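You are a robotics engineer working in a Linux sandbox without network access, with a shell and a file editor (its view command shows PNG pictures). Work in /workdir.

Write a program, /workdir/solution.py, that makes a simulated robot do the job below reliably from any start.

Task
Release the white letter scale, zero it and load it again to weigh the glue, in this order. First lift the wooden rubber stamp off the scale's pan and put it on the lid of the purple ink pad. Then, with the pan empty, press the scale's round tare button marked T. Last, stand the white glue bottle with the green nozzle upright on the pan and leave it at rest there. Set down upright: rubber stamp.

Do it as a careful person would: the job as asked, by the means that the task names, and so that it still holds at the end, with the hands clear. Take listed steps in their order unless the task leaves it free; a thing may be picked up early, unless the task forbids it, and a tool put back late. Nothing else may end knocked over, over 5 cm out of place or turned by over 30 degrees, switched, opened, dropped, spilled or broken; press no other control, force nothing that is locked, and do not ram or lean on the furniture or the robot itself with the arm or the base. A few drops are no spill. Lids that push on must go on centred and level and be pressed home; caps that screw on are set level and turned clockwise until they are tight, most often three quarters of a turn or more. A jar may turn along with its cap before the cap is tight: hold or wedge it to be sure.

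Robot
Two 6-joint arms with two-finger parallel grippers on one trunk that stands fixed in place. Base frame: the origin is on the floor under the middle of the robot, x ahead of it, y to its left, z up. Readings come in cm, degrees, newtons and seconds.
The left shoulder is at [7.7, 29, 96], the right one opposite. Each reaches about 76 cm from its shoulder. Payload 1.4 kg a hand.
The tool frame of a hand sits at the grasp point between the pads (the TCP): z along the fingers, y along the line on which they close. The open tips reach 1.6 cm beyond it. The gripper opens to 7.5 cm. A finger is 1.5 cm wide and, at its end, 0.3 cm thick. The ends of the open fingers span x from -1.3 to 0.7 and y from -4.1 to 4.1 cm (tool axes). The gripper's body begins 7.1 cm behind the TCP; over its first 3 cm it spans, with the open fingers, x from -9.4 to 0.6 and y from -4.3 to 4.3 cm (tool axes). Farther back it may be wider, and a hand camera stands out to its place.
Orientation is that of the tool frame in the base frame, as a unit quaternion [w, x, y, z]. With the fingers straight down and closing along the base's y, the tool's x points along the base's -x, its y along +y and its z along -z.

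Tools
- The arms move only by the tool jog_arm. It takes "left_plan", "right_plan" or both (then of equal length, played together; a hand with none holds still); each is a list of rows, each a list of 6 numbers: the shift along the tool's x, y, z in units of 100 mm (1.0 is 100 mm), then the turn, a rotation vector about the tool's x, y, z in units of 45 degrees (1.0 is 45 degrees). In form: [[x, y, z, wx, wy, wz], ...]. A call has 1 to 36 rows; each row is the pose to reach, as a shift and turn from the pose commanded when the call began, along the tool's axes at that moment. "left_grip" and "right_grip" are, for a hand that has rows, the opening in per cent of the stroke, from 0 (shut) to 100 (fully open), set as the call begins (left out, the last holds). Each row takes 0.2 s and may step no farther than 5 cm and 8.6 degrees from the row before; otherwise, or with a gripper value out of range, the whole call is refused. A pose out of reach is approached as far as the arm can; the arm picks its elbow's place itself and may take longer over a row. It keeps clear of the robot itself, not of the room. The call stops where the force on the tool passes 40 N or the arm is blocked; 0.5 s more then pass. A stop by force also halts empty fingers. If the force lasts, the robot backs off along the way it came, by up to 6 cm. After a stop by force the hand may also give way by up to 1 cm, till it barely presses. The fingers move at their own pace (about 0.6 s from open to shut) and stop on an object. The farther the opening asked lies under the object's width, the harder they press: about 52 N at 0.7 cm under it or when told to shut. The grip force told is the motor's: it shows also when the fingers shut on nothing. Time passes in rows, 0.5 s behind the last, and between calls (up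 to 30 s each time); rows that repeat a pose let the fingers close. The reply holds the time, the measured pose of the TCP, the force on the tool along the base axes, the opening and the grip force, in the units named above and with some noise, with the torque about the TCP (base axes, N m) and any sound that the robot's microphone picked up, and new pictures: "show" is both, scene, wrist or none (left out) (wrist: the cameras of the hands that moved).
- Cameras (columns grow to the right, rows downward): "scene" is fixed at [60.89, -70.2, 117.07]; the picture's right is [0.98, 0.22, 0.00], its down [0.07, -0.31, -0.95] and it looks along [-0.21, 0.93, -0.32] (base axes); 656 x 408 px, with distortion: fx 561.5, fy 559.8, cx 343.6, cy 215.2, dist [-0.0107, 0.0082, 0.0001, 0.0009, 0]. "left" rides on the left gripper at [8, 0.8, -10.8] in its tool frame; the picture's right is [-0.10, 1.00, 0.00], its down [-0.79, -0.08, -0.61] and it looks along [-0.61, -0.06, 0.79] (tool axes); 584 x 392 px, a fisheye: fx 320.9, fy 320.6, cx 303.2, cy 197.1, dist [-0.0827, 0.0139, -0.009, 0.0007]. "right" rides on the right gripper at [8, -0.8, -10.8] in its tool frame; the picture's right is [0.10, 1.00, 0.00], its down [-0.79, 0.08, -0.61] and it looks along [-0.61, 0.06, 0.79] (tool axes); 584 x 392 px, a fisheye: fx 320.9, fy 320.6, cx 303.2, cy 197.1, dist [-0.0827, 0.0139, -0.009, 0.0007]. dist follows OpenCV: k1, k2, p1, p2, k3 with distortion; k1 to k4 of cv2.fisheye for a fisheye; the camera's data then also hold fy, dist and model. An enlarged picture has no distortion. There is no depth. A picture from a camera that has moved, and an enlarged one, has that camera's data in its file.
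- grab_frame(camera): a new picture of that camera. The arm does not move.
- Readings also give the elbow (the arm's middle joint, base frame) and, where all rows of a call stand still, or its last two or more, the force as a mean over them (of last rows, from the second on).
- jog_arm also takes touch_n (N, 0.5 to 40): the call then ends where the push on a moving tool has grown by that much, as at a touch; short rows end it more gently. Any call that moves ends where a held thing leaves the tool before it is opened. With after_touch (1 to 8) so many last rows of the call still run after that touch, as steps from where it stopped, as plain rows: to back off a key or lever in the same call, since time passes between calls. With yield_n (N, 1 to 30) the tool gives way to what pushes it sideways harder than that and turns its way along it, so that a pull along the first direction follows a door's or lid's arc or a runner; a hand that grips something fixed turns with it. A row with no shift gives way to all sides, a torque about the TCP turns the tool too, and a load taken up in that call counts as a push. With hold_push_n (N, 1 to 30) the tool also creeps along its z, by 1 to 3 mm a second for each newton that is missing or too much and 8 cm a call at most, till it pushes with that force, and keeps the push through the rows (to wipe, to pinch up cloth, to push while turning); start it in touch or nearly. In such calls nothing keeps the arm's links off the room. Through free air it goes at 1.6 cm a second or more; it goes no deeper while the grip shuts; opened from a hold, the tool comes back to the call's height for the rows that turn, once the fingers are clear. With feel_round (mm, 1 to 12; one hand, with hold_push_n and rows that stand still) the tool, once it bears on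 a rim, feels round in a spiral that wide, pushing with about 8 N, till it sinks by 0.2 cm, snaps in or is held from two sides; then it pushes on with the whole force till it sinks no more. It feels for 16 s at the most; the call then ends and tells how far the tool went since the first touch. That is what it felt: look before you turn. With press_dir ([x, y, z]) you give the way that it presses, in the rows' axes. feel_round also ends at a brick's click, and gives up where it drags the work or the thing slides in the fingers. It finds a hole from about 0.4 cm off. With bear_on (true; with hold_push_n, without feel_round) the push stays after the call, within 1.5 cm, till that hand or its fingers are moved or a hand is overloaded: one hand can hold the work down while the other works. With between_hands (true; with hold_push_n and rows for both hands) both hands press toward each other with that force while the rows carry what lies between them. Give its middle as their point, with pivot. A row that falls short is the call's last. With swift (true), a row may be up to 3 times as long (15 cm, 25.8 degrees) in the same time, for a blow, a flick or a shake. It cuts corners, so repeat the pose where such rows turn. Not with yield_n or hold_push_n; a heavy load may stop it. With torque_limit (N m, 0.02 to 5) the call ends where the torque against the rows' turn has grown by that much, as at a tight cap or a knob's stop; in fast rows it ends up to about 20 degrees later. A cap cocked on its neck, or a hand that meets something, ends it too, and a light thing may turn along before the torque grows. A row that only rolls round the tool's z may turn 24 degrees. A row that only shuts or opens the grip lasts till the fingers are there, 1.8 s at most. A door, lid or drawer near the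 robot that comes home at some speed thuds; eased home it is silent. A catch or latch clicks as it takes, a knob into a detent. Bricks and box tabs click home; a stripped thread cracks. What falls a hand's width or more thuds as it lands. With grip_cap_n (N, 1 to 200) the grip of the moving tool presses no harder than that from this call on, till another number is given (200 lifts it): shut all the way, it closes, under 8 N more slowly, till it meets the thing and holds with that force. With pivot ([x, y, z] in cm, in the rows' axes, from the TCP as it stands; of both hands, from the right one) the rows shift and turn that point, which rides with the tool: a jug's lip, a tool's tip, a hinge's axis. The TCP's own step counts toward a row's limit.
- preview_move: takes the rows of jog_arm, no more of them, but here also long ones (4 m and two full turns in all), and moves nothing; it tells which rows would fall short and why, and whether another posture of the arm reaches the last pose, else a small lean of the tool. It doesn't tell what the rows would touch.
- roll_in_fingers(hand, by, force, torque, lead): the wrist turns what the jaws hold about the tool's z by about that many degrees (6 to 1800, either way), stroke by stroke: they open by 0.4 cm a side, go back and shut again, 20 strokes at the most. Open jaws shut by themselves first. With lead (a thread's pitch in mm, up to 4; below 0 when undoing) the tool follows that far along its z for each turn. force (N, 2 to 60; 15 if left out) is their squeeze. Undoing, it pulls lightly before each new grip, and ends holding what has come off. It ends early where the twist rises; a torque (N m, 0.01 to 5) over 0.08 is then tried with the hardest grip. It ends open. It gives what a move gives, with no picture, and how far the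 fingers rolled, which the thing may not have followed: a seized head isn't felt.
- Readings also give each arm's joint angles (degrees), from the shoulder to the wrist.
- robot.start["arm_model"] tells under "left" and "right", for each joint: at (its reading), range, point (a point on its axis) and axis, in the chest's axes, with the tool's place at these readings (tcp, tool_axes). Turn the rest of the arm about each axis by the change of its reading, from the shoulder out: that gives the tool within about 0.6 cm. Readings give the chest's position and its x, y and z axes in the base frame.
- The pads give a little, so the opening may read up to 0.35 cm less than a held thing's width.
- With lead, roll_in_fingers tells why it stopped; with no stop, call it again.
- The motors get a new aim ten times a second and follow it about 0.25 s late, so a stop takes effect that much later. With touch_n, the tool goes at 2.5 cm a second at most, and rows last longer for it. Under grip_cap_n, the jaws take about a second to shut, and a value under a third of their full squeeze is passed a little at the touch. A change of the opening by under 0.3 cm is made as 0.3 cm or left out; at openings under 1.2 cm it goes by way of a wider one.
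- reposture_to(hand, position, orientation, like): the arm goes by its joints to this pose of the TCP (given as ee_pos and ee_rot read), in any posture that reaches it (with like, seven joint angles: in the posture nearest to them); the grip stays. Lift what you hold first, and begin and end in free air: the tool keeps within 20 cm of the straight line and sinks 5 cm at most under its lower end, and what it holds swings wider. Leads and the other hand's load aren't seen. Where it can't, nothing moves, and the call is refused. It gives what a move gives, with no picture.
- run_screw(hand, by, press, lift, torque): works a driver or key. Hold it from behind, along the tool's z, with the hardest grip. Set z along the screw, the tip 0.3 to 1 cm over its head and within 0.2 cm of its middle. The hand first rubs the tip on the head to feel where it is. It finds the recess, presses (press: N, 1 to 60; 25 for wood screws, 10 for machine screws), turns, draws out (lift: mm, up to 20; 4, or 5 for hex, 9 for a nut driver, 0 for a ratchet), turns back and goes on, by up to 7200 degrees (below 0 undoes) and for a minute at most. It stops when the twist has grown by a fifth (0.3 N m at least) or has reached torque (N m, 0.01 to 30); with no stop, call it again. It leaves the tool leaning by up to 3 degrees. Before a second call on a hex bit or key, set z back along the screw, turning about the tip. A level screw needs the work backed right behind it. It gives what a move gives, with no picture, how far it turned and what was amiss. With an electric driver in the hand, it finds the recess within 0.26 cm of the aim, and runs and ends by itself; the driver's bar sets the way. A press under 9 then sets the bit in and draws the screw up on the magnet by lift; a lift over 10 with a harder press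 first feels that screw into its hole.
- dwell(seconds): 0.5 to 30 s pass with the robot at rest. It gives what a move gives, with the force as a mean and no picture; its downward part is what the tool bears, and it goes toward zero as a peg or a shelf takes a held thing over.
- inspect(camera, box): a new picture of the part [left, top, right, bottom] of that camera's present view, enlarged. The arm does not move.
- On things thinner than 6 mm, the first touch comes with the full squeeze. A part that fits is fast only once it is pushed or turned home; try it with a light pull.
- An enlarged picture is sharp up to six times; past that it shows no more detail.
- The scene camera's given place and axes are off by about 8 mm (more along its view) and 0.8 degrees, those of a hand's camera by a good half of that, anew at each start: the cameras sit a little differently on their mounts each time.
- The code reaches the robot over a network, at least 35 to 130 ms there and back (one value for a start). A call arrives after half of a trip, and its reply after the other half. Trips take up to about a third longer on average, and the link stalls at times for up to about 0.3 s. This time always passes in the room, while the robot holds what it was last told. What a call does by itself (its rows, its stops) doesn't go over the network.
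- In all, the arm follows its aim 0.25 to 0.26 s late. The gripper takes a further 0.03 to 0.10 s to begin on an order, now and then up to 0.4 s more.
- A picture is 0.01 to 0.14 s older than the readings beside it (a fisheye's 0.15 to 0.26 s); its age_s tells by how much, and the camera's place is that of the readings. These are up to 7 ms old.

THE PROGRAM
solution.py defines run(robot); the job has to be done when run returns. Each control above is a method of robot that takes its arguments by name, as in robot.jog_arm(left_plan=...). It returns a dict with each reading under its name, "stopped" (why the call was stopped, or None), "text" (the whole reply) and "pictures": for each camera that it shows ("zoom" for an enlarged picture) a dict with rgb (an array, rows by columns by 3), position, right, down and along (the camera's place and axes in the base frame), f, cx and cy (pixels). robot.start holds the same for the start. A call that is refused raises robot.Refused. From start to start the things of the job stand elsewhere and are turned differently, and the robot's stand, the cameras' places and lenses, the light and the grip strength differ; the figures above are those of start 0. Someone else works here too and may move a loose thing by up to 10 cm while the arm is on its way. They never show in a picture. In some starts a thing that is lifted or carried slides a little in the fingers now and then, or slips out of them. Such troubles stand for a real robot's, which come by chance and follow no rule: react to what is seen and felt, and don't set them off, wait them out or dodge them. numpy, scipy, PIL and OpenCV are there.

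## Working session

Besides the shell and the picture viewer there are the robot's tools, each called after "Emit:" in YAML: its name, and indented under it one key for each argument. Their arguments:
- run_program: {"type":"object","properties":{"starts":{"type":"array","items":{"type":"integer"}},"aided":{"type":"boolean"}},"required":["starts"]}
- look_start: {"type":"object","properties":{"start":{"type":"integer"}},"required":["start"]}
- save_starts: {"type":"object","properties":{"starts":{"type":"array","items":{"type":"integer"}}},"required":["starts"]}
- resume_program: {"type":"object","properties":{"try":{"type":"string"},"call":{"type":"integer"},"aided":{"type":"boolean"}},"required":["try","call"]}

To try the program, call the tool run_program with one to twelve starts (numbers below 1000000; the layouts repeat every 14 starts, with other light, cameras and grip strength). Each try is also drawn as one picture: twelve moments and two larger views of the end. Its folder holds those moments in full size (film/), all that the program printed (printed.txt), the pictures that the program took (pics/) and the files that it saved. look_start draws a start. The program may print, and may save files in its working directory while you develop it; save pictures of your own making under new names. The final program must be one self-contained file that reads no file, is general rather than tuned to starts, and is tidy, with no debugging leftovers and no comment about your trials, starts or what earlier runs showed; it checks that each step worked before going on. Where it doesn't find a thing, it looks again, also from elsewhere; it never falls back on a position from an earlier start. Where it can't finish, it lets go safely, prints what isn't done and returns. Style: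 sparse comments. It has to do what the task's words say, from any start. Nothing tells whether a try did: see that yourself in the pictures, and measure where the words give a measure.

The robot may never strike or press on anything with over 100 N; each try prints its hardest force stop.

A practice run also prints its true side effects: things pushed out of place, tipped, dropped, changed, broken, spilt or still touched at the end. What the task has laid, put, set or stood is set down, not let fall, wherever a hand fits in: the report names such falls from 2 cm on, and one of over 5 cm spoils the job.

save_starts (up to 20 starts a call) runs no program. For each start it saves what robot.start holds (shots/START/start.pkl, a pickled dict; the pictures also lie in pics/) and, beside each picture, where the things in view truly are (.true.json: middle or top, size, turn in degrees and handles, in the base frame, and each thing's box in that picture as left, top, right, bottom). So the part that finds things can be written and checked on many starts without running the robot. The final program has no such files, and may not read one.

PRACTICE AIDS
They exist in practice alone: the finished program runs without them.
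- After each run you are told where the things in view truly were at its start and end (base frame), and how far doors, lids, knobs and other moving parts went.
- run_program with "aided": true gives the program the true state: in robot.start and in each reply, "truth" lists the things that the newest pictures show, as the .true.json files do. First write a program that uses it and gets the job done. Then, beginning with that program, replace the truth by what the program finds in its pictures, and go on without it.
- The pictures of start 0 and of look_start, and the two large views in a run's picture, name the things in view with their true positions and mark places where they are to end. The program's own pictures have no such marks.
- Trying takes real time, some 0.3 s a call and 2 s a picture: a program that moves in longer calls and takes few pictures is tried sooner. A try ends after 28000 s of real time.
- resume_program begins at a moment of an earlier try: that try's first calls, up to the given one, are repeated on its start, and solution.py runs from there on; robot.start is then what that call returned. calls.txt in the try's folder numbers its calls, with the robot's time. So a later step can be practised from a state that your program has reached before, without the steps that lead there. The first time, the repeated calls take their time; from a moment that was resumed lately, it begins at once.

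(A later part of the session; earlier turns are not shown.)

```bash
cd /workdir && md5sum solution.py && wc -l solution.py && ls runs | tail -15 && ls runs/034_start11000 runs/034_start11000/film && python3 - <<'E'
import glob
from PIL import Image, ImageDraw
ds=sorted(glob.glob('/workdir/runs/034_start110*'))
ds=[d for d in ds if not d.endswith('.png')]
ims=[]
for d in ds:
    fs=sorted(glob.glob(d+'/film/*.png'))
    if not fs: continue
    f=[x for x in fs if x.split('/')[-1].startswith('11_')] or fs[-1:]
    im=Image.open(f[-1]).convert('RGB')
    im=im.resize((520,int(520*im.height/im.width)))
    ImageDraw.Draw(im).text((5,im.height-15),d.split('_')[-1],fill=(255,0,0))
    ims.append(im)
w,h=ims[0].size
M=Image.new('RGB',(w*3,h*4))
for i,im in enumerate(ims): M.paste(im,((i%3)*w,(i//3)*h))
M.save('/workdir/dev/end034_montage.png'); print(len(ims),M.size)
E
```

```text
19547bbdf36c460e2e8cf00d7b9bc36a  solution.py
1440 solution.py
032_start307
032_start392
033_start5112
034_start11000
034_start11001
034_start11002
034_start11003
034_start11004
034_start11005
034_start11006
034_start11007
034_start11008
034_start11009
034_start11010
034_start11011
runs/034_start11000:
calls.txt
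film
film.png
pics
printed.txt
solution.py

runs/034_start11000/film:
00_0s.png
01_3s.png
02_20s.png
03_31s.png
04_48s.png
05_60s.png
06_78s.png
07_92s.png
08_111s.png
09_125s.png
10_139s.png
11_148s.png
12 (1560, 1300)
```

View /workdir/dev/end034_montage.png

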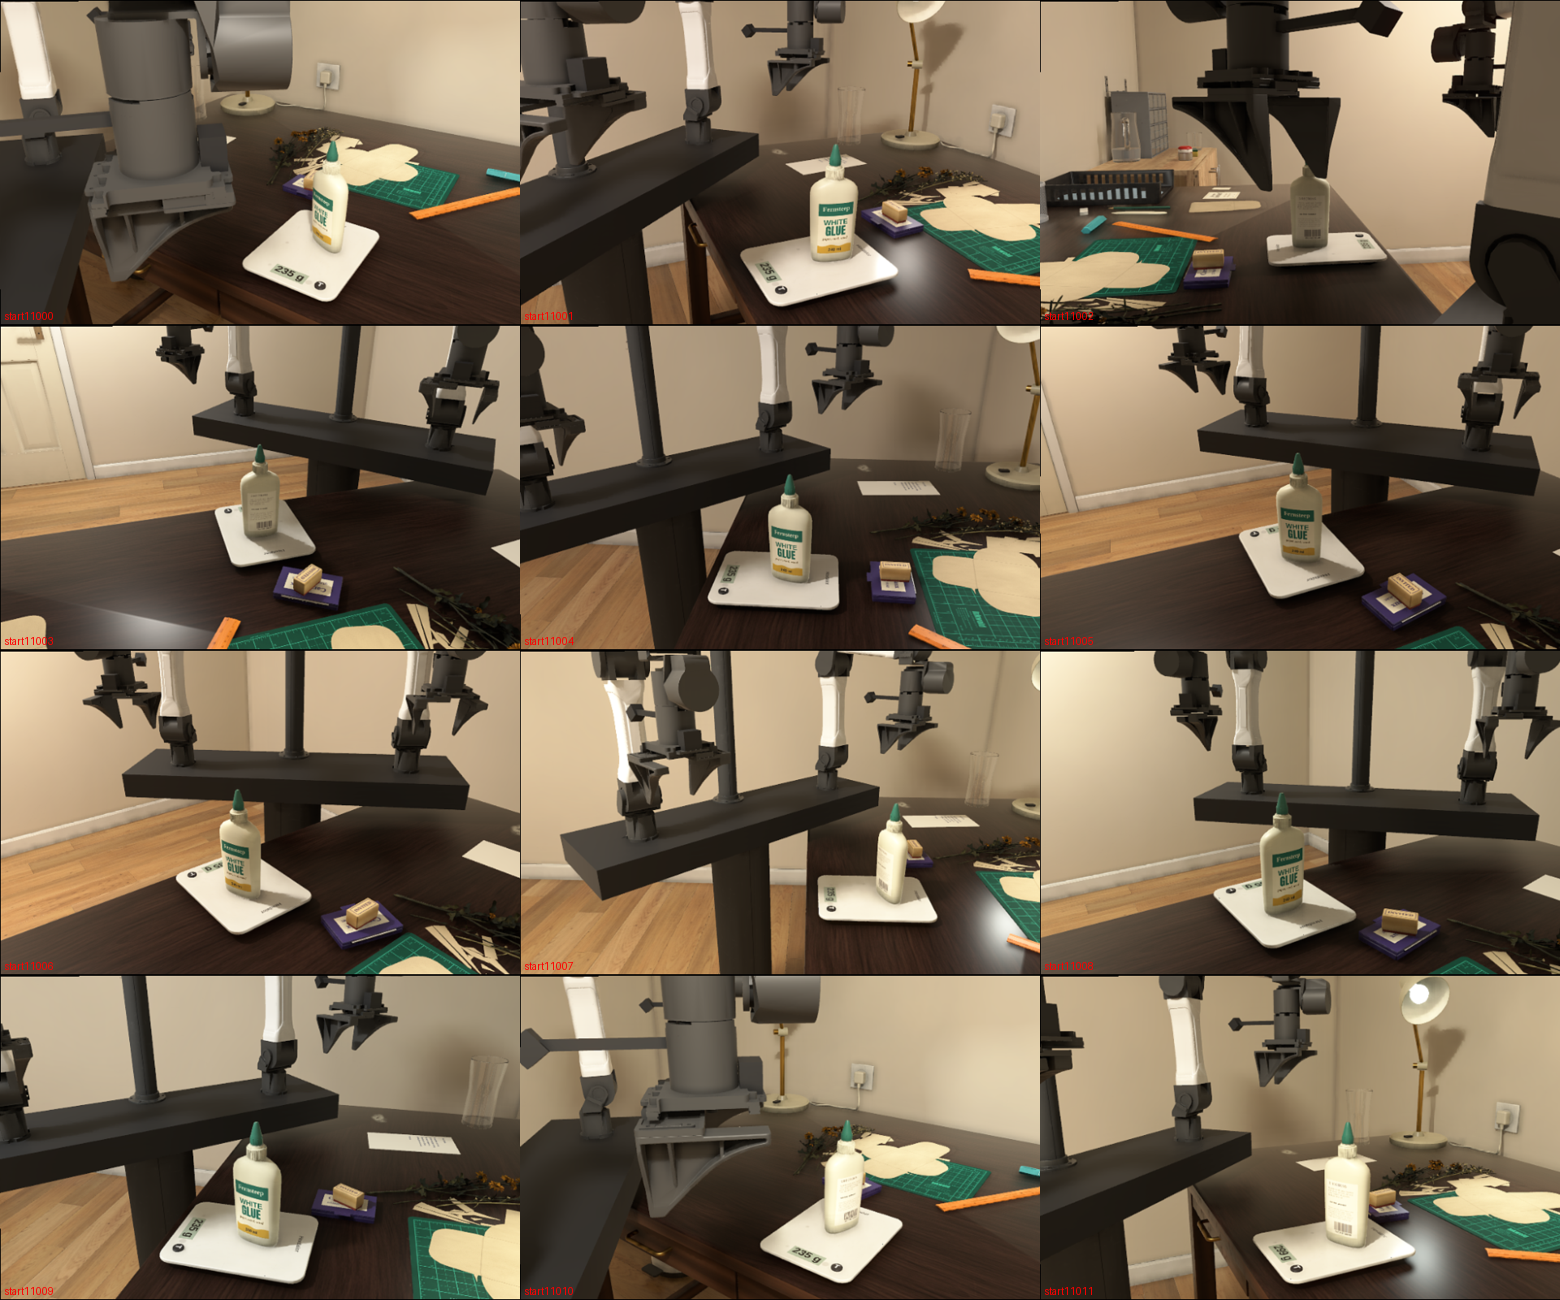

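```bash
cd /workdir && for d in runs/034_start110*; do echo "== $d $(md5sum < $d/solution.py | cut -c1-8)"; tail -n 12 $d/printed.txt; done
```

```text
== runs/034_start11000 19547bbd
Setback: the stamp has moved.
Done.
== runs/034_start11001 19547bbd
Done.
== runs/034_start11002 19547bbd
Setback: the stamp has moved.
Done.
== runs/034_start11003 19547bbd
Setback: the bottle has slipped.
Setback: the bottle has slipped.
Done.
== runs/034_start11004 19547bbd
Setback: the bottle has slipped.
Done.
== runs/034_start11005 19547bbd
Done.
== runs/034_start11006 19547bbd
Setback: the bottle has slipped.
Done.
== runs/034_start11007 19547bbd
Done.
== runs/034_start11008 19547bbd
Done.
== runs/034_start11009 19547bbd
Setback: the place for the stamp is out of reach.
Done.
== runs/034_start11010 19547bbd
Setback: the bottle has slipped.
Setback: the bottle has slipped.
Done.
== runs/034_start11011 19547bbd
Done.
```

```bash
cd /workdir && python3 - <<'E'
import glob
from PIL import Image, ImageDraw
ds=sorted(glob.glob('/workdir/runs/034_start110*'))
ctr={0:(290,272),1:(767,290),2:(1364,243),3:(245,505),4:(731,574),5:(1268,530),6:(213,868),7:(833,897),8:(1260,884),9:(192,1223),10:(806,1253),11:(1288,1253)}
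M=Image.new('RGB',(4*380,3*300))
for i,d in enumerate(ds):
    f=sorted(glob.glob(d+'/film/11_*.png'))[-1]
    im=Image.open(f).convert('RGB'); s=im.width/520
    x,y=ctr[i]; x=(x-(i%3)*520)*s; y=(y-(i//3)*325)*s
    c=im.crop((int(x-38*s),int(y-30*s),int(x+38*s),int(y+30*s))).resize((380,300),Image.LANCZOS)
    ImageDraw.Draw(c).text((5,5),d[-5:],fill=(255,0,0))
    M.paste(c,((i%4)*380,(i//4)*300))
    print(d,im.size)
M.save('dev/end034_displays.png')
E
ls runs/034_start11011/film runs/034_start11011/pics; cat runs/034_start11011/calls.txt | cut -c1-220
```

```text
/workdir/runs/034_start11000 (640, 400)
/workdir/runs/034_start11001 (640, 400)
/workdir/runs/034_start11002 (640, 400)
/workdir/runs/034_start11003 (640, 400)
/workdir/runs/034_start11004 (640, 400)
/workdir/runs/034_start11005 (640, 400)
/workdir/runs/034_start11006 (640, 400)
/workdir/runs/034_start11007 (640, 400)
/workdir/runs/034_start11008 (640, 400)
/workdir/runs/034_start11009 (640, 400)
/workdir/runs/034_start11010 (640, 400)
/workdir/runs/034_start11011 (640, 400)
runs/034_start11011/film:
00_0s.png
01_3s.png
02_14s.png
03_31s.png
04_43s.png
05_56s.png
06_74s.png
07_80s.png
08_98s.png
09_117s.png
10_126s.png
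11_135s.png

runs/034_start11011/pics:
000_left.json
000_left.png
000_right.json
000_right.png
000_scene.json
000_scene.png
001_scene.json
001_scene.png
002_scene.json
002_scene.png
003_scene.json
003_scene.png
008_left.json
008_left.png
009_zoom.json
009_zoom.png
011_left.json
011_left.png
012_zoom.json
012_zoom.png
015_left.json
015_left.png
018_left.json
018_left.png
020_left.json
020_left.png
028_left.json
028_left.png
032_left.json
032_left.png
034_left.json
034_left.png
036_left.json
036_left.png
039_left.json
039_left.png
041_left.json
041_left.png
044_left.json
044_left.png
045_scene.json
045_scene.png
057_left.json
057_left.png
062_right.json
062_right.png
063_zoom.json
063_zoom.png
065_right.json
065_right.png
066_zoom.json
066_zoom.png
069_right.json
069_right.png
072_right.json
072_right.png
075_right.json
075_right.png
092_right.json
092_right.png
093_scene.json
093_scene.png
098_left.json
098_left.png
101_left.json
101_left.png
104_left.json
104_left.png
106_left.json
106_left.png
112_left.json
112_left.png
114_left.json
114_left.png
116_left.json
116_left.png
119_left.json
119_left.png
121_left.json
121_left.png
123_left.json
123_left.png
126_left.json
126_left.png
128_left.json
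128_left.png
130_left.json
130_left.png
132_left.json
132_left.png
135_left.json
135_left.png
136_scene.json
136_scene.png
148_left.json
148_left.png
151_scene.json
151_scene.png
1 0.1 s grab_frame
2 2.2 s grab_frame
3 3.3 s grab_frame
4 6.0 s jog_arm
5 7.0 s jog_arm
6 9.0 s jog_arm
7 9.4 s grab_frame
8 9.5 s inspect
9 10.6 s jog_arm
10 10.9 s grab_frame
11 11.1 s inspect
12 12.3 s jog_arm
13 14.0 s jog_arm
14 14.3 s grab_frame
15 16.1 s jog_arm
16 16.5 s grab_frame
17 17.9 s jog_arm
18 18.2 s grab_frame
19 19.3 s jog_arm
20 20.1 s jog_arm
21 20.9 s jog_arm
22 21.7 s jog_arm
23 23.5 s jog_arm
24 24.3 s jog_arm
25 24.7 s grab_frame
26 25.9 s jog_arm
27 27.3 s jog_arm
28 27.6 s grab_frame
29 28.8 s jog_arm
30 29.1 s grab_frame
31 30.8 s jog_arm
32 31.2 s grab_frame
33 32.8 s jog_arm
34 33.1 s grab_frame
35 34.8 s jog_arm
36 35.1 s grab_frame
37 36.6 s jog_arm
38 37.0 s grab_frame
39 37.3 s grab_frame
40 38.7 s jog_arm
41 39.7 s jog_arm
42 40.7 s jog_arm
43 41.7 s jog_arm
44 42.7 s jog_arm
45 43.7 s jog_arm
46 44.9 s jog_arm
47 46.5 s jog_arm
48 48.7 s jog_arm
49 49.1 s grab_frame
50 52.3 s jog_arm
51 53.3 s jog_arm
52 56.3 s jog_arm
53 56.7 s grab_frame
54 56.8 s inspect
55 57.8 s jog_arm
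56 58.2 s grab_frame
57 58.3 s inspect
58 59.8 s jog_arm
59 61.0 s jog_arm
60 61.3 s grab_frame
61 62.9 s jog_arm
62 63.3 s grab_frame
63 64.5 s jog_arm
64 65.3 s jog_arm
65 65.6 s grab_frame
66 66.6 s jog_arm
67 67.4 s jog_arm
68 68.2 s jog_arm
69 69.0 s jog_arm
70 69.8 s jog_arm
71 70.8 s jog_arm
72 71.8 s jog_arm
73 72.8 s jog_arm
74 73.8 s jog_arm
75 74.8 s jog_arm
76 76.0 s jog_arm
77 77.2 s jog_arm
78 79.2 s jog_arm
79 79.6 s grab_frame
80 79.9 s grab_frame
81 83.4 s jog_arm
82 84.2 s jog_arm
83 86.8 s jog_arm
84 87.1 s grab_frame
85 89.8 s jog_arm
86 90.5 s jog_arm
87 90.9 s grab_frame
88 92.3 s jog_arm
89 92.7 s grab_frame
90 94.1 s jog_arm
91 94.5 s grab_frame
92 95.6 s jog_arm
93 96.4 s jog_arm
94 98.4 s jog_arm
95 99.6 s jog_arm
96 100.0 s grab_frame
97 101.6 s jog_arm
98 101.9 s grab_frame
99 103.3 s jog_arm
100 103.7 s grab_frame
101 104.9 s jog_arm
102 105.2 s grab_frame
103 106.9 s jog_arm
104 107.2 s grab_frame
105 108.8 s jog_arm
106 109.1 s grab_frame
107 110.6 s jog_arm
108 110.9 s grab_frame
109 112.6 s jog_arm
110 112.9 s grab_frame
111 114.4 s jog_arm
112 114.7 s grab_frame
113 116.2 s jog_arm
114 116.5 s grab_frame
115 118.0 s jog_arm
116 118.3 s grab_frame
117 118.7 s grab_frame
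118 120.1 s jog_arm
119 121.3 s jog_arm
120 122.3 s jog_arm
121 123.3 s jog_arm
122 124.5 s jog_arm
123 125.5 s jog_arm
124 126.5 s jog_arm
125 127.7 s jog_arm
126 129.5 s jog_arm
127 131.5 s jog_arm
128 131.9 s grab_frame
129 134.9 s jog_arm
130 135.0 s grab_frame
```

View /workdir/dev/end034_displays.png

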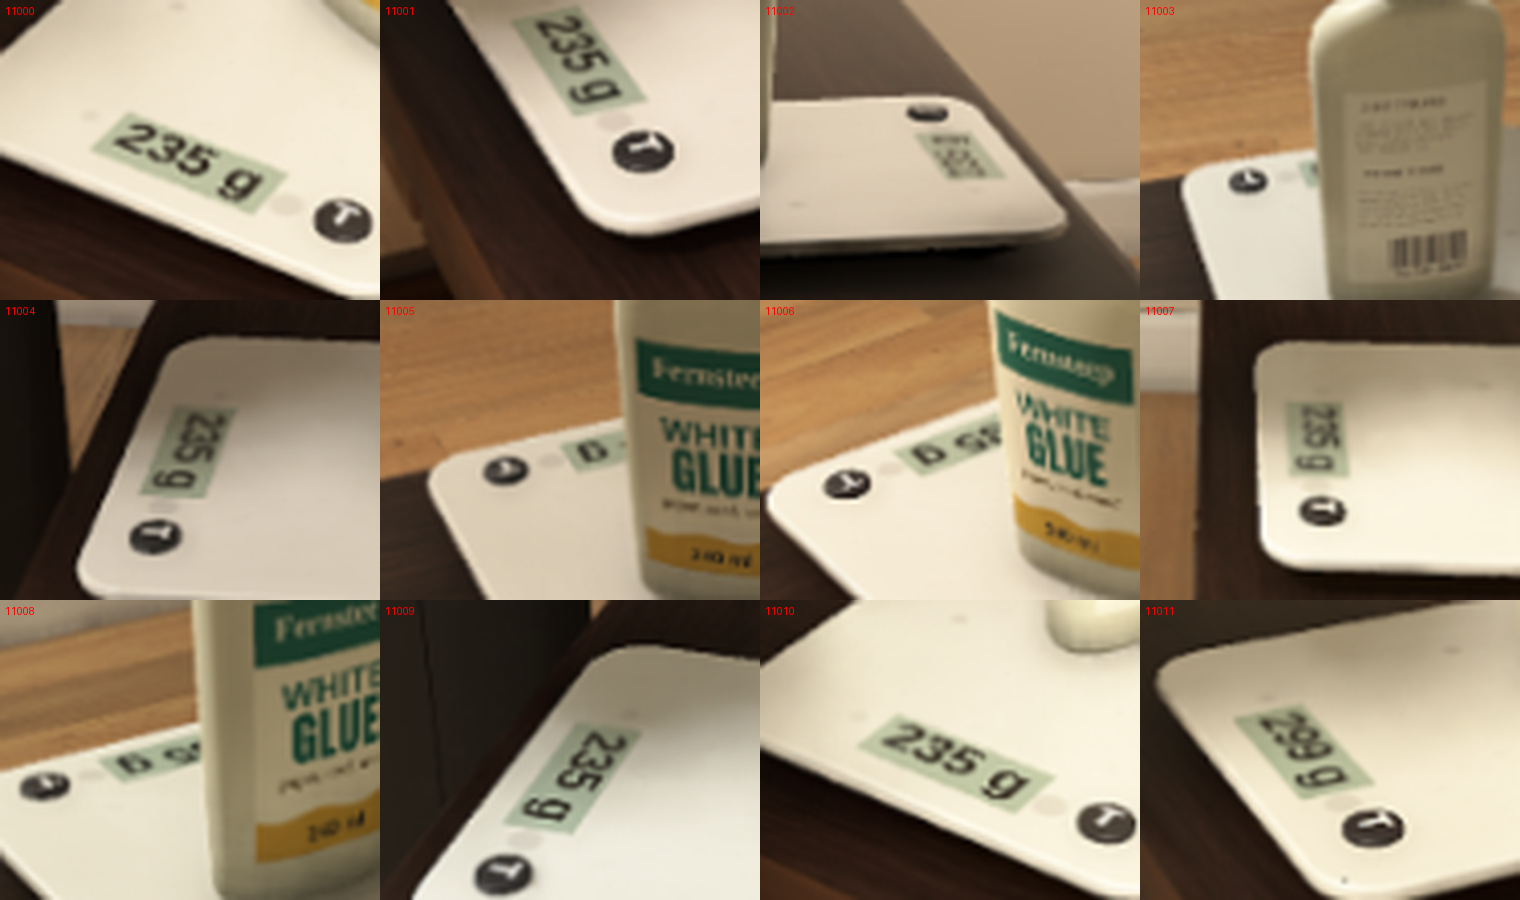

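```bash
cd /workdir && python3 - <<'E'
import glob
from PIL import Image, ImageDraw
rows=[('11011',(1288-1040,1253-975)),('11009',(192,1223-975)),('11001',(767-520,290))]
M=Image.new('RGB',(6*260,6*200))
for r,(n,(x,y)) in enumerate(rows):
    for i,f in enumerate(sorted(glob.glob(f'/workdir/runs/034_start{n}/film/*.png'))):
        im=Image.open(f).convert('RGB'); s=im.width/520
        c=im.crop((int((x-39)*s),int((y-30)*s),int((x+39)*s),int((y+30)*s))).resize((260,200),Image.LANCZOS)
        ImageDraw.Draw(c).text((5,5),n+' '+f.split('/')[-1],fill=(255,0,0))
        M.paste(c,((i%6)*260,(2*r+i//6)*200))
M.save('dev/disp_series.png')
E
```

```text
(no output)
```

View /workdir/dev/disp_series.png

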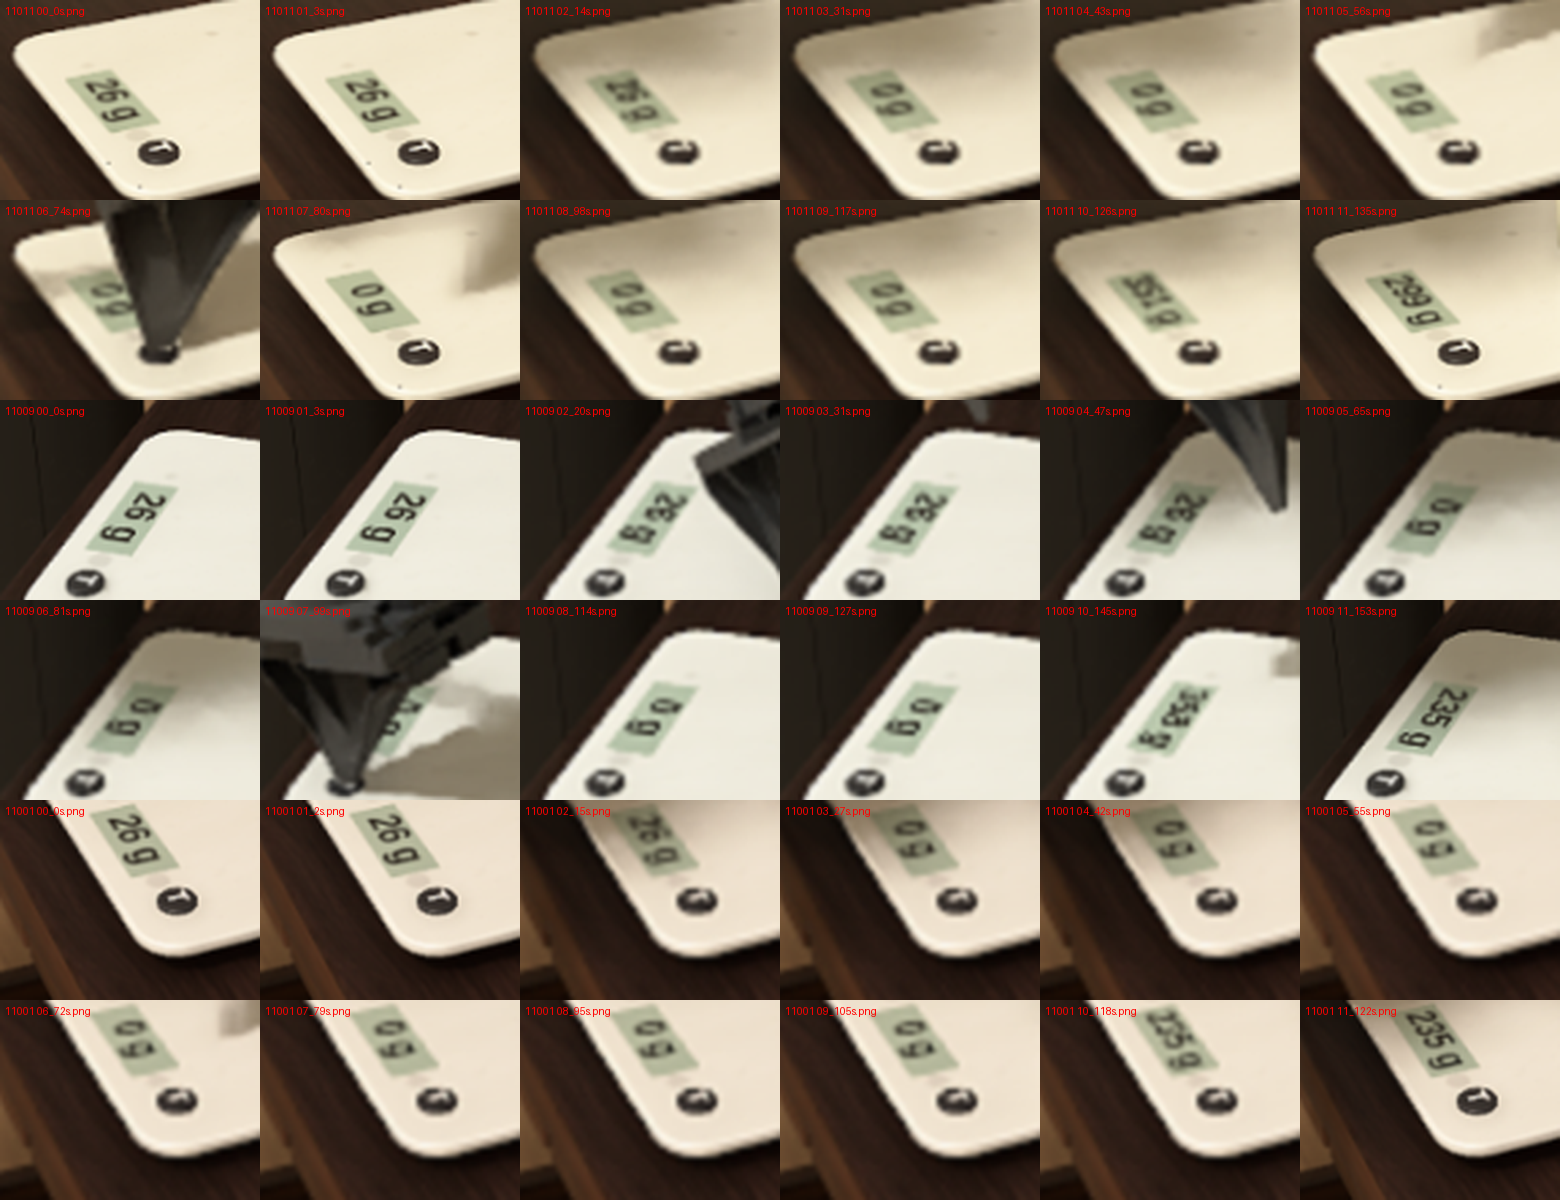

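```bash
cd /workdir && python3 - <<'E'
from PIL import Image
d='/workdir/runs/034_start11011/'
fs=['pics/136_scene.png','pics/151_scene.png','pics/148_left.png','film/11_135s.png']
M=Image.new('RGB',(1600,1000))
for i,f in enumerate(fs):
    im=Image.open(d+f).convert('RGB'); print(f,im.size)
    M.paste(im.resize((800,500),Image.LANCZOS),((i%2)*800,(i//2)*500))
M.save('dev/e11011.png')
E
grep -n "def \|^class " solution.py | sed -n 1,200p
```

```text
pics/136_scene.png (656, 408)
pics/151_scene.png (656, 408)
pics/148_left.png (584, 392)
film/11_135s.png (640, 400)
15:class Trouble(Exception):
19:def unit(v):
23:def rotm(v):
27:def rotv(R):
31:def proper(M):
35:def turn(a):
39:def wrap(a, period=2 * np.pi):
43:def heading(v):
47:def level(a):
51:def flat(v):
55:def tool(azimuth, tilt):
62:def backed(pose, distance):
66:def raised(pose, height):
70:def between(a, b, t):
74:def ring(a, b, r, z, at=(0, 0), n=6):
84:def solid(*rings, at=(0, 0)):
88:def lathe(*profile, at=(0, 0)):
92:def ovals(*profile):
98:def grid(*axes):
127:class Thing:
128:    def __init__(self, name, p, R):
131:    def at(self, local):
134:    def local(self, X):
138:    def yaw(self):
142:    def upright(self):
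145:    def copy(self):
148:    def points(self):
151:    def bulk(self):
155:def camera_pose(picture):
160:def ramp(x, lo, hi):
164:class View:
168:    def __init__(self, picture, c, R, pivot, error, cov):
175:    def placed(self, error):
179:    def correct(self, error):
183:    def hand(self):
186:    def pixels(self, X, pose=None):
206:    def rays(self, uv):
220:    def sample(self, image, uv, outside=0.0):
228:    def outline(self, P, n):
249:    def cover(self, solids, grow=0):
257:def scene_view(picture, error, cov):
262:def gripper_solids(width):
264:    def box(x, y, z):
267:    def finger(s):
276:def sharpened(mask, tint):
283:def colour_map(view, name):
306:def hidden(view):
322:def blocked(view, thing, others):
324:    def hides(other):
338:def step_down(name, inside, outside):
343:def find_edges(view, name, uv, normals, reach):
362:def fit(view, things, others=(), reaches=(12, 8, 5, 3, 3), prior=None):
378:    def moved(x, i):
383:    def misfit(x):
419:def take_white(view, scale, others=()):
439:def peaks(rows, count, apart):
448:def guess_scales(view, tops):
478:def within_reach(view, scale):
484:def guess_errors(view, scale, others):
498:def guess(view, name, spots, others):
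526:def rubber_turn(view, stamp):
539:def filling(view, thing):
546:class World:
550:    def __init__(self):
553:    def __getitem__(self, name):
556:    def support(self, spots, but=None):
563:    def spots(self, view, name):
575:    def fits(self, view, thing, share=1.0):
579:    def attempt(self, view, things, **options):
585:    def find_scale(self, view):
600:    def refind_scale(self, view, steep):
614:    def register(self, view, camera):
643:    def level_out(self, view, cov):
652:    def find(self, view, name):
661:        def doubt(thing):
683:    def follow(self, view, thing):
697:    def gap(self, points, but=()):
708:class Kinematics:
711:    def __init__(self, start, hand):
721:    def forward(self, q):
732:    def inverse(self, p, R, q=None):
744:    def margin(self, q):
754:def find_apexes(view, wedge):
770:class Arm:
773:    def __init__(self, robot, hand):
785:    def forget(self):
789:    def read(self, reply):
802:    def loosen(self, amount):
805:    def model(self, q):
808:    def pose(self):
812:    def reading_for(self, p, R):
822:    def margin(self, p, R):
825:    def view(self, picture):
834:    def look(self):
845:    def zoom(self, view, X, half):
852:    def sight_mount(self, view):
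866:    def calibrate(self, view):
878:    def learn(self, view):
885:    def command(self, aims, step=3.0, hold=0, **options):
906:    def move(self, *poses, **options):
909:    def nudge(self, p, R, gain=1.0, **options):
915:    def settle(self, p, R, within=.15, tries=5):
925:    def lag(self):
929:    def sink(self, depth, pose=None, **options):
936:    def grip(self, width, hold=3, **options):
942:def hand_points(width):
950:def radial(arm, p):
954:def in_hand(thing, pose):
958:def in_room(held, pose):
962:def room(world, pose, width, held=None, but=()):
969:def setting(held, R, spot):
975:class Grasp:
978:    def __init__(self, arm, thing, azimuth, tilt, width, cost):
982:    def resembles(self, other):
986:    def pose(self, thing):
993:def grasps(arm, thing):
1010:def ease(arm, world, pose, width, held=None, but=()):
1023:def best_setting(arm, world, held, R, spot):
1032:def best_grasp(arms, world, name, spot, failed):
1048:def route(arm, world, goal):
1077:class Job:
1078:    def __init__(self, robot):
1083:    def forget(self):
1088:    def spot(self, view, names):
1097:    def watch(self, *names):
1110:    def look(self, arm, *names):
1120:    def travel(self, arm, pose):
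1124:    def park(self, arm):
1134:    def overlook(self, arm, point, distance=15):
1142:    def use(self, arm):
1161:    def glance(self):
1172:    def survey(self):
1190:    def locate(self, name):
1214:    def outlook(self, arm, place, tall):
1222:    def close_in(self, arm, name, stages):
1235:    def take(self, grasp):
1254:    def footing(self, thing):
1259:    def check_held(self, arm, *names):
1275:    def carry(self, arm, spot_now, names):
1301:    def set_down(self, arm, pose):
1311:    def let_go(self, arm):
1317:    def back_off(self, arm):
1321:    def recover(self):
1333:    def placed(self, name):
1339:    def move(self, name, spot_now, names=()):
1353:    def clear_pan(self):
1369:    def tare(self):
1370:        def over(height):
1397:    def weigh(self):
1405:    def review(self):
1414:    def persist(self, step, tries=10):
1425:    def finish(self):
1431:def run(robot):
```

View /workdir/dev/e11011.png

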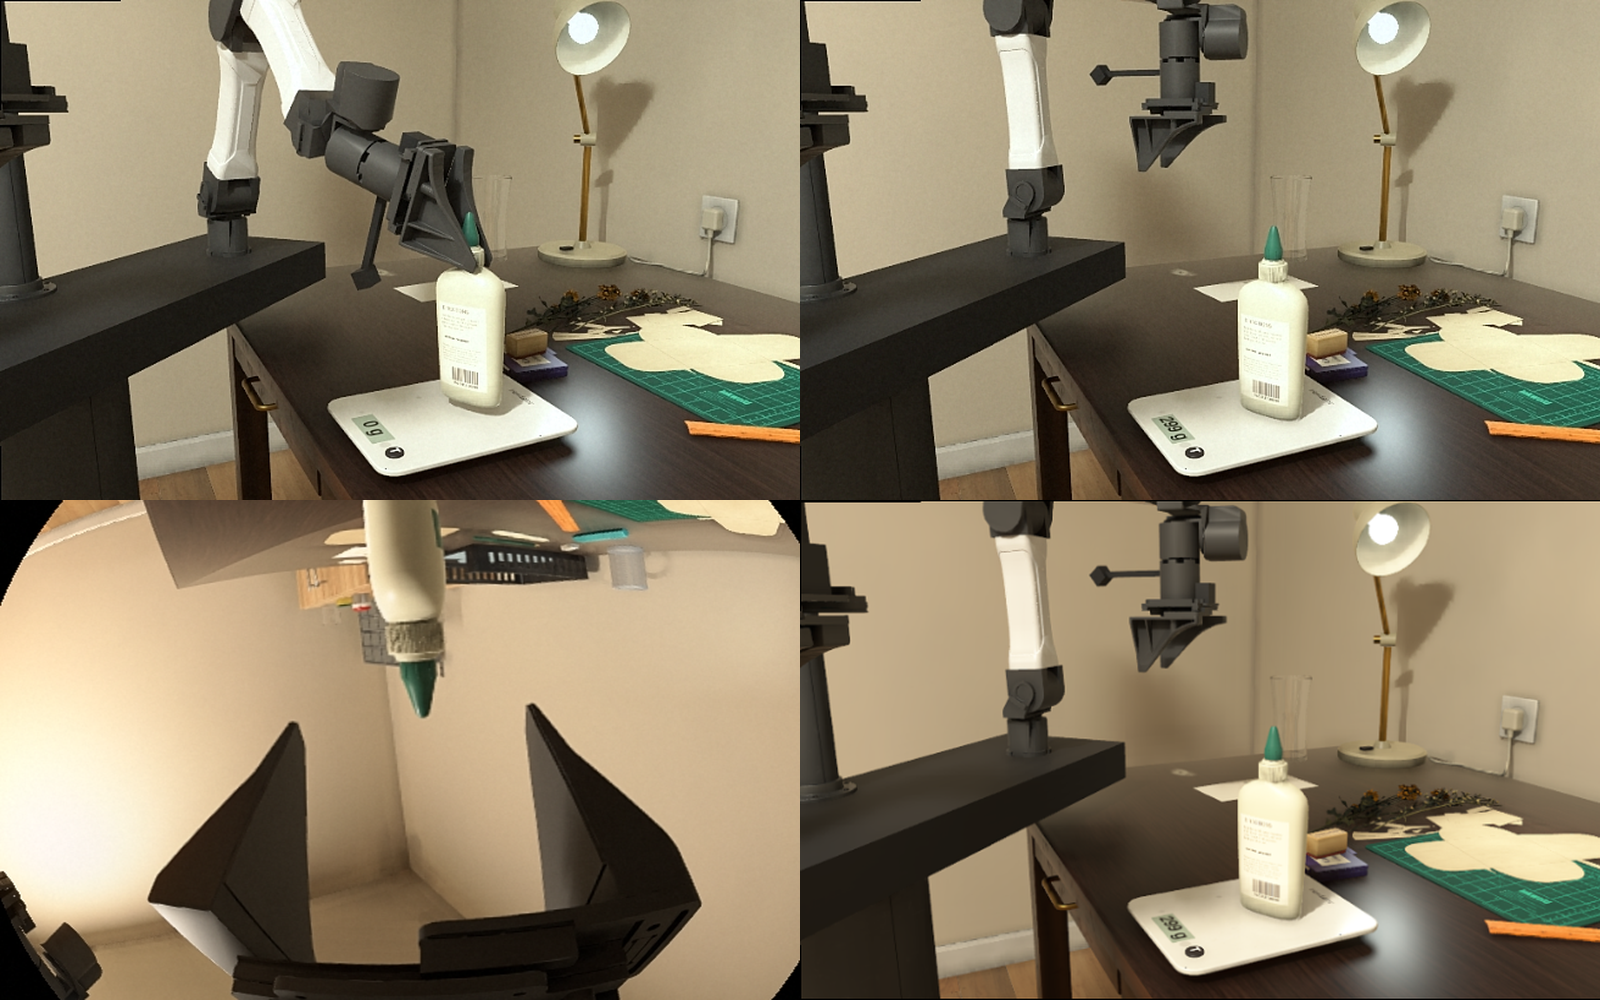

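```bash
cd /workdir && cmp solution.py dev/final_candidate2.py && cat > solution.py <<'E'
def run(robot):
    for _ in range(6):
        robot.inspect(camera="scene", box=[255, 170, 495, 400])
        robot.dwell(seconds=1.3)
E
python3 - <<'E'
import glob,re
from PIL import Image, ImageDraw
ds=[d for d in sorted(glob.glob('/workdir/runs/*_start*')) if int(re.search(r'start(\d+)',d).group(1))%14==7]
print(ds)
n=len(ds); M=Image.new('RGB',(4*400,((n+3)//4)*300))
for i,d in enumerate(ds):
    fs=sorted(glob.glob(d+'/film/*.png'))
    if not fs: continue
    im=Image.open(fs[-1]).convert('RGB')
    c=im.crop((200,170,507,400)).resize((400,300),Image.LANCZOS)
    ImageDraw.Draw(c).text((5,5),d.split('/')[-1],fill=(255,0,0))
    M.paste(c,((i%4)*400,(i//4)*300))
M.save('/workdir/dev/layout7_ends.png')
E
```

```text
['/workdir/runs/009_start21', '/workdir/runs/012_start35', '/workdir/runs/015_start231', '/workdir/runs/016_start7', '/workdir/runs/018_start1001', '/workdir/runs/021_start2023', '/workdir/runs/022_start3003', '/workdir/runs/034_start11011']
```

Emit:
resume_program:
  try: "034_start11011"
  call: 130

```text
start 11011: the program ran to its end; ended at 147 s after 12 calls; force stops 0; side effects: none; picture: runs/035_start11011/film.png
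truly, at the start (base frame, cm): rubber stamp middle [57.8, 6.6, 79.2], turned -141.0 degrees; ink pad middle [55.2, 22.7, 76.6], turned 128.0 degrees; letter scale tare button middle [49.4, -7.8, 77.9], slid to -0.0 (shut 0.0, open 0.2); glue bottle middle [67.9, 12.8, 84.2], turned 161.0 degrees; letter scale pan top [52.9, 3.4, 77.8], turned -45.0 degrees; ink pad lid middle [55.1, 22.6, 77.4], turned to -0.0 degrees (shut 0.0, open 125.0); left table drawer middle [29.4, 32.3, 66.4], slid to 0.0 (shut 0.0, open 31.0); letter scale middle [51.6, 2.1, 76.9], turned -45.0 degrees; glue nozzle middle [67.9, 12.8, 93.5], turned to 0.0 degrees (shut 0.0, open 180.0); long thin paper wedge middle [62.0, 36.5, 76.0], its own corners [[57.3, 35.1, 76.0], [57.9, 33.8, 76.0], [66.7, 38.5, 76.0], [66.3, 38.8, 76.0]], 100% lying open; long wide paper wedge middle [62.5, 37.9, 76.0], its own corners [[57.1, 37.1, 76.1], [57.2, 35.2, 76.0], [67.7, 39.7, 76.1], [57.1, 37.1, 76.1]], 100% lying open; letter middle [36.0, 57.3, 76.0], its own corners [[25.3, 52.6, 76.0], [33.3, 45.9, 76.0], [46.8, 62.0, 76.0], [38.8, 68.7, 76.0]], 100% lying open; paper strip middle [61.5, 42.6, 76.0], its own corners [[58.9, 42.4, 76.0], [63.7, 41.4, 76.0], [64.1, 43.1, 76.0], [59.2, 43.6, 76.0]], 100% lying open; paper strip middle [63.4, 40.0, 76.0], its own corners [[61.4, 38.0, 76.0], [61.4, 38.0, 76.0], [65.1, 41.6, 76.0], [63.4, 40.9, 76.0]], 100% lying open; chrysanthemum spray middle [55.9, 45.4, 78.2], turned -45.0 degrees; short paper wedge middle [66.2, 43.0, 76.0], its own corners [[64.0, 42.6, 76.0], [63.9, 41.0, 76.1], [68.5, 44.1, 76.1], [64.0, 42.6, 76.0]], 100% lying open
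truly, at the end (base frame, cm): rubber stamp middle [55.7, 22.8, 78.9], turned -129.0 degrees; ink pad middle [55.2, 22.7, 76.6], turned 128.0 degrees; letter scale tare button middle [49.4, -7.8, 77.9], slid to -0.0 (shut 0.0, open 0.2); glue bottle middle [53.6, 3.1, 86.0], turned 164.0 degrees; letter scale pan top [52.9, 3.4, 77.8], turned -45.0 degrees; left table drawer middle [29.4, 32.3, 66.4], slid to 0.0 (shut 0.0, open 31.0); letter middle [36.0, 57.3, 76.0], its own corners [[25.3, 52.6, 76.0], [33.3, 45.9, 76.0], [46.8, 62.0, 76.0], [38.8, 68.7, 76.0]], 100% lying open; ink pad lid middle [55.1, 22.6, 77.4], turned to -0.0 degrees (shut 0.0, open 125.0); glue nozzle middle [53.6, 3.1, 95.3], turned to 0.0 degrees (shut 0.0, open 180.0); long wide paper wedge middle [62.5, 37.9, 76.0], its own corners [[57.1, 37.1, 76.1], [57.2, 35.2, 76.0], [67.7, 39.7, 76.1], [57.1, 37.1, 76.1]], 100% lying open; long thin paper wedge middle [62.0, 36.5, 76.0], its own corners [[57.3, 35.1, 76.0], [57.9, 33.8, 76.0], [66.7, 38.5, 76.0], [66.3, 38.8, 76.0]], 100% lying open; paper strip middle [61.5, 42.6, 76.0], its own corners [[58.9, 42.4, 76.0], [63.7, 41.4, 76.0], [64.1, 43.1, 76.0], [59.2, 43.6, 76.0]], 100% lying open; paper scrap middle [62.7, 40.4, 76.0], its own corners [[61.9, 40.2, 76.0], [62.0, 39.0, 76.0], [63.4, 41.2, 76.0], [63.4, 41.3, 76.0]], 100% lying open; chrysanthemum spray middle [55.9, 45.4, 78.2], turned -45.0 degrees; paper strip middle [63.4, 40.0, 76.0], its own corners [[61.4, 38.0, 76.0], [61.4, 38.0, 76.0], [65.1, 41.6, 76.0], [63.4, 40.9, 76.0]], 100% lying open
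truly, parts that move: letter scale tare button slides from 0 (shut) to 2 (open) mm: -0 at the start, -0 to 2 on the way, -0 at the end; ink pad lid turns from 0 (shut) to 125 (open) degrees: -0 at the start, -0 to -0 on the way, -0 at the end; left table drawer slides from 0 (shut) to 310 (open) mm: 0 at the start, 0 to 0 on the way, 0 at the end; glue nozzle turns from 0 (shut) to 180 (open) degrees: 0 at the start, 0 to 0 on the way, 0 at the end; right table drawer slides from 0 (shut) to 310 (open) mm: 0 at the start, 0 to 0 on the way, 0 at the end
```

```bash
cd /workdir && cp dev/final_candidate2.py solution.py && md5sum solution.py && ls runs | tail -3
```

```text
19547bbdf36c460e2e8cf00d7b9bc36a  solution.py
034_start11010
034_start11011
035_start11011
```

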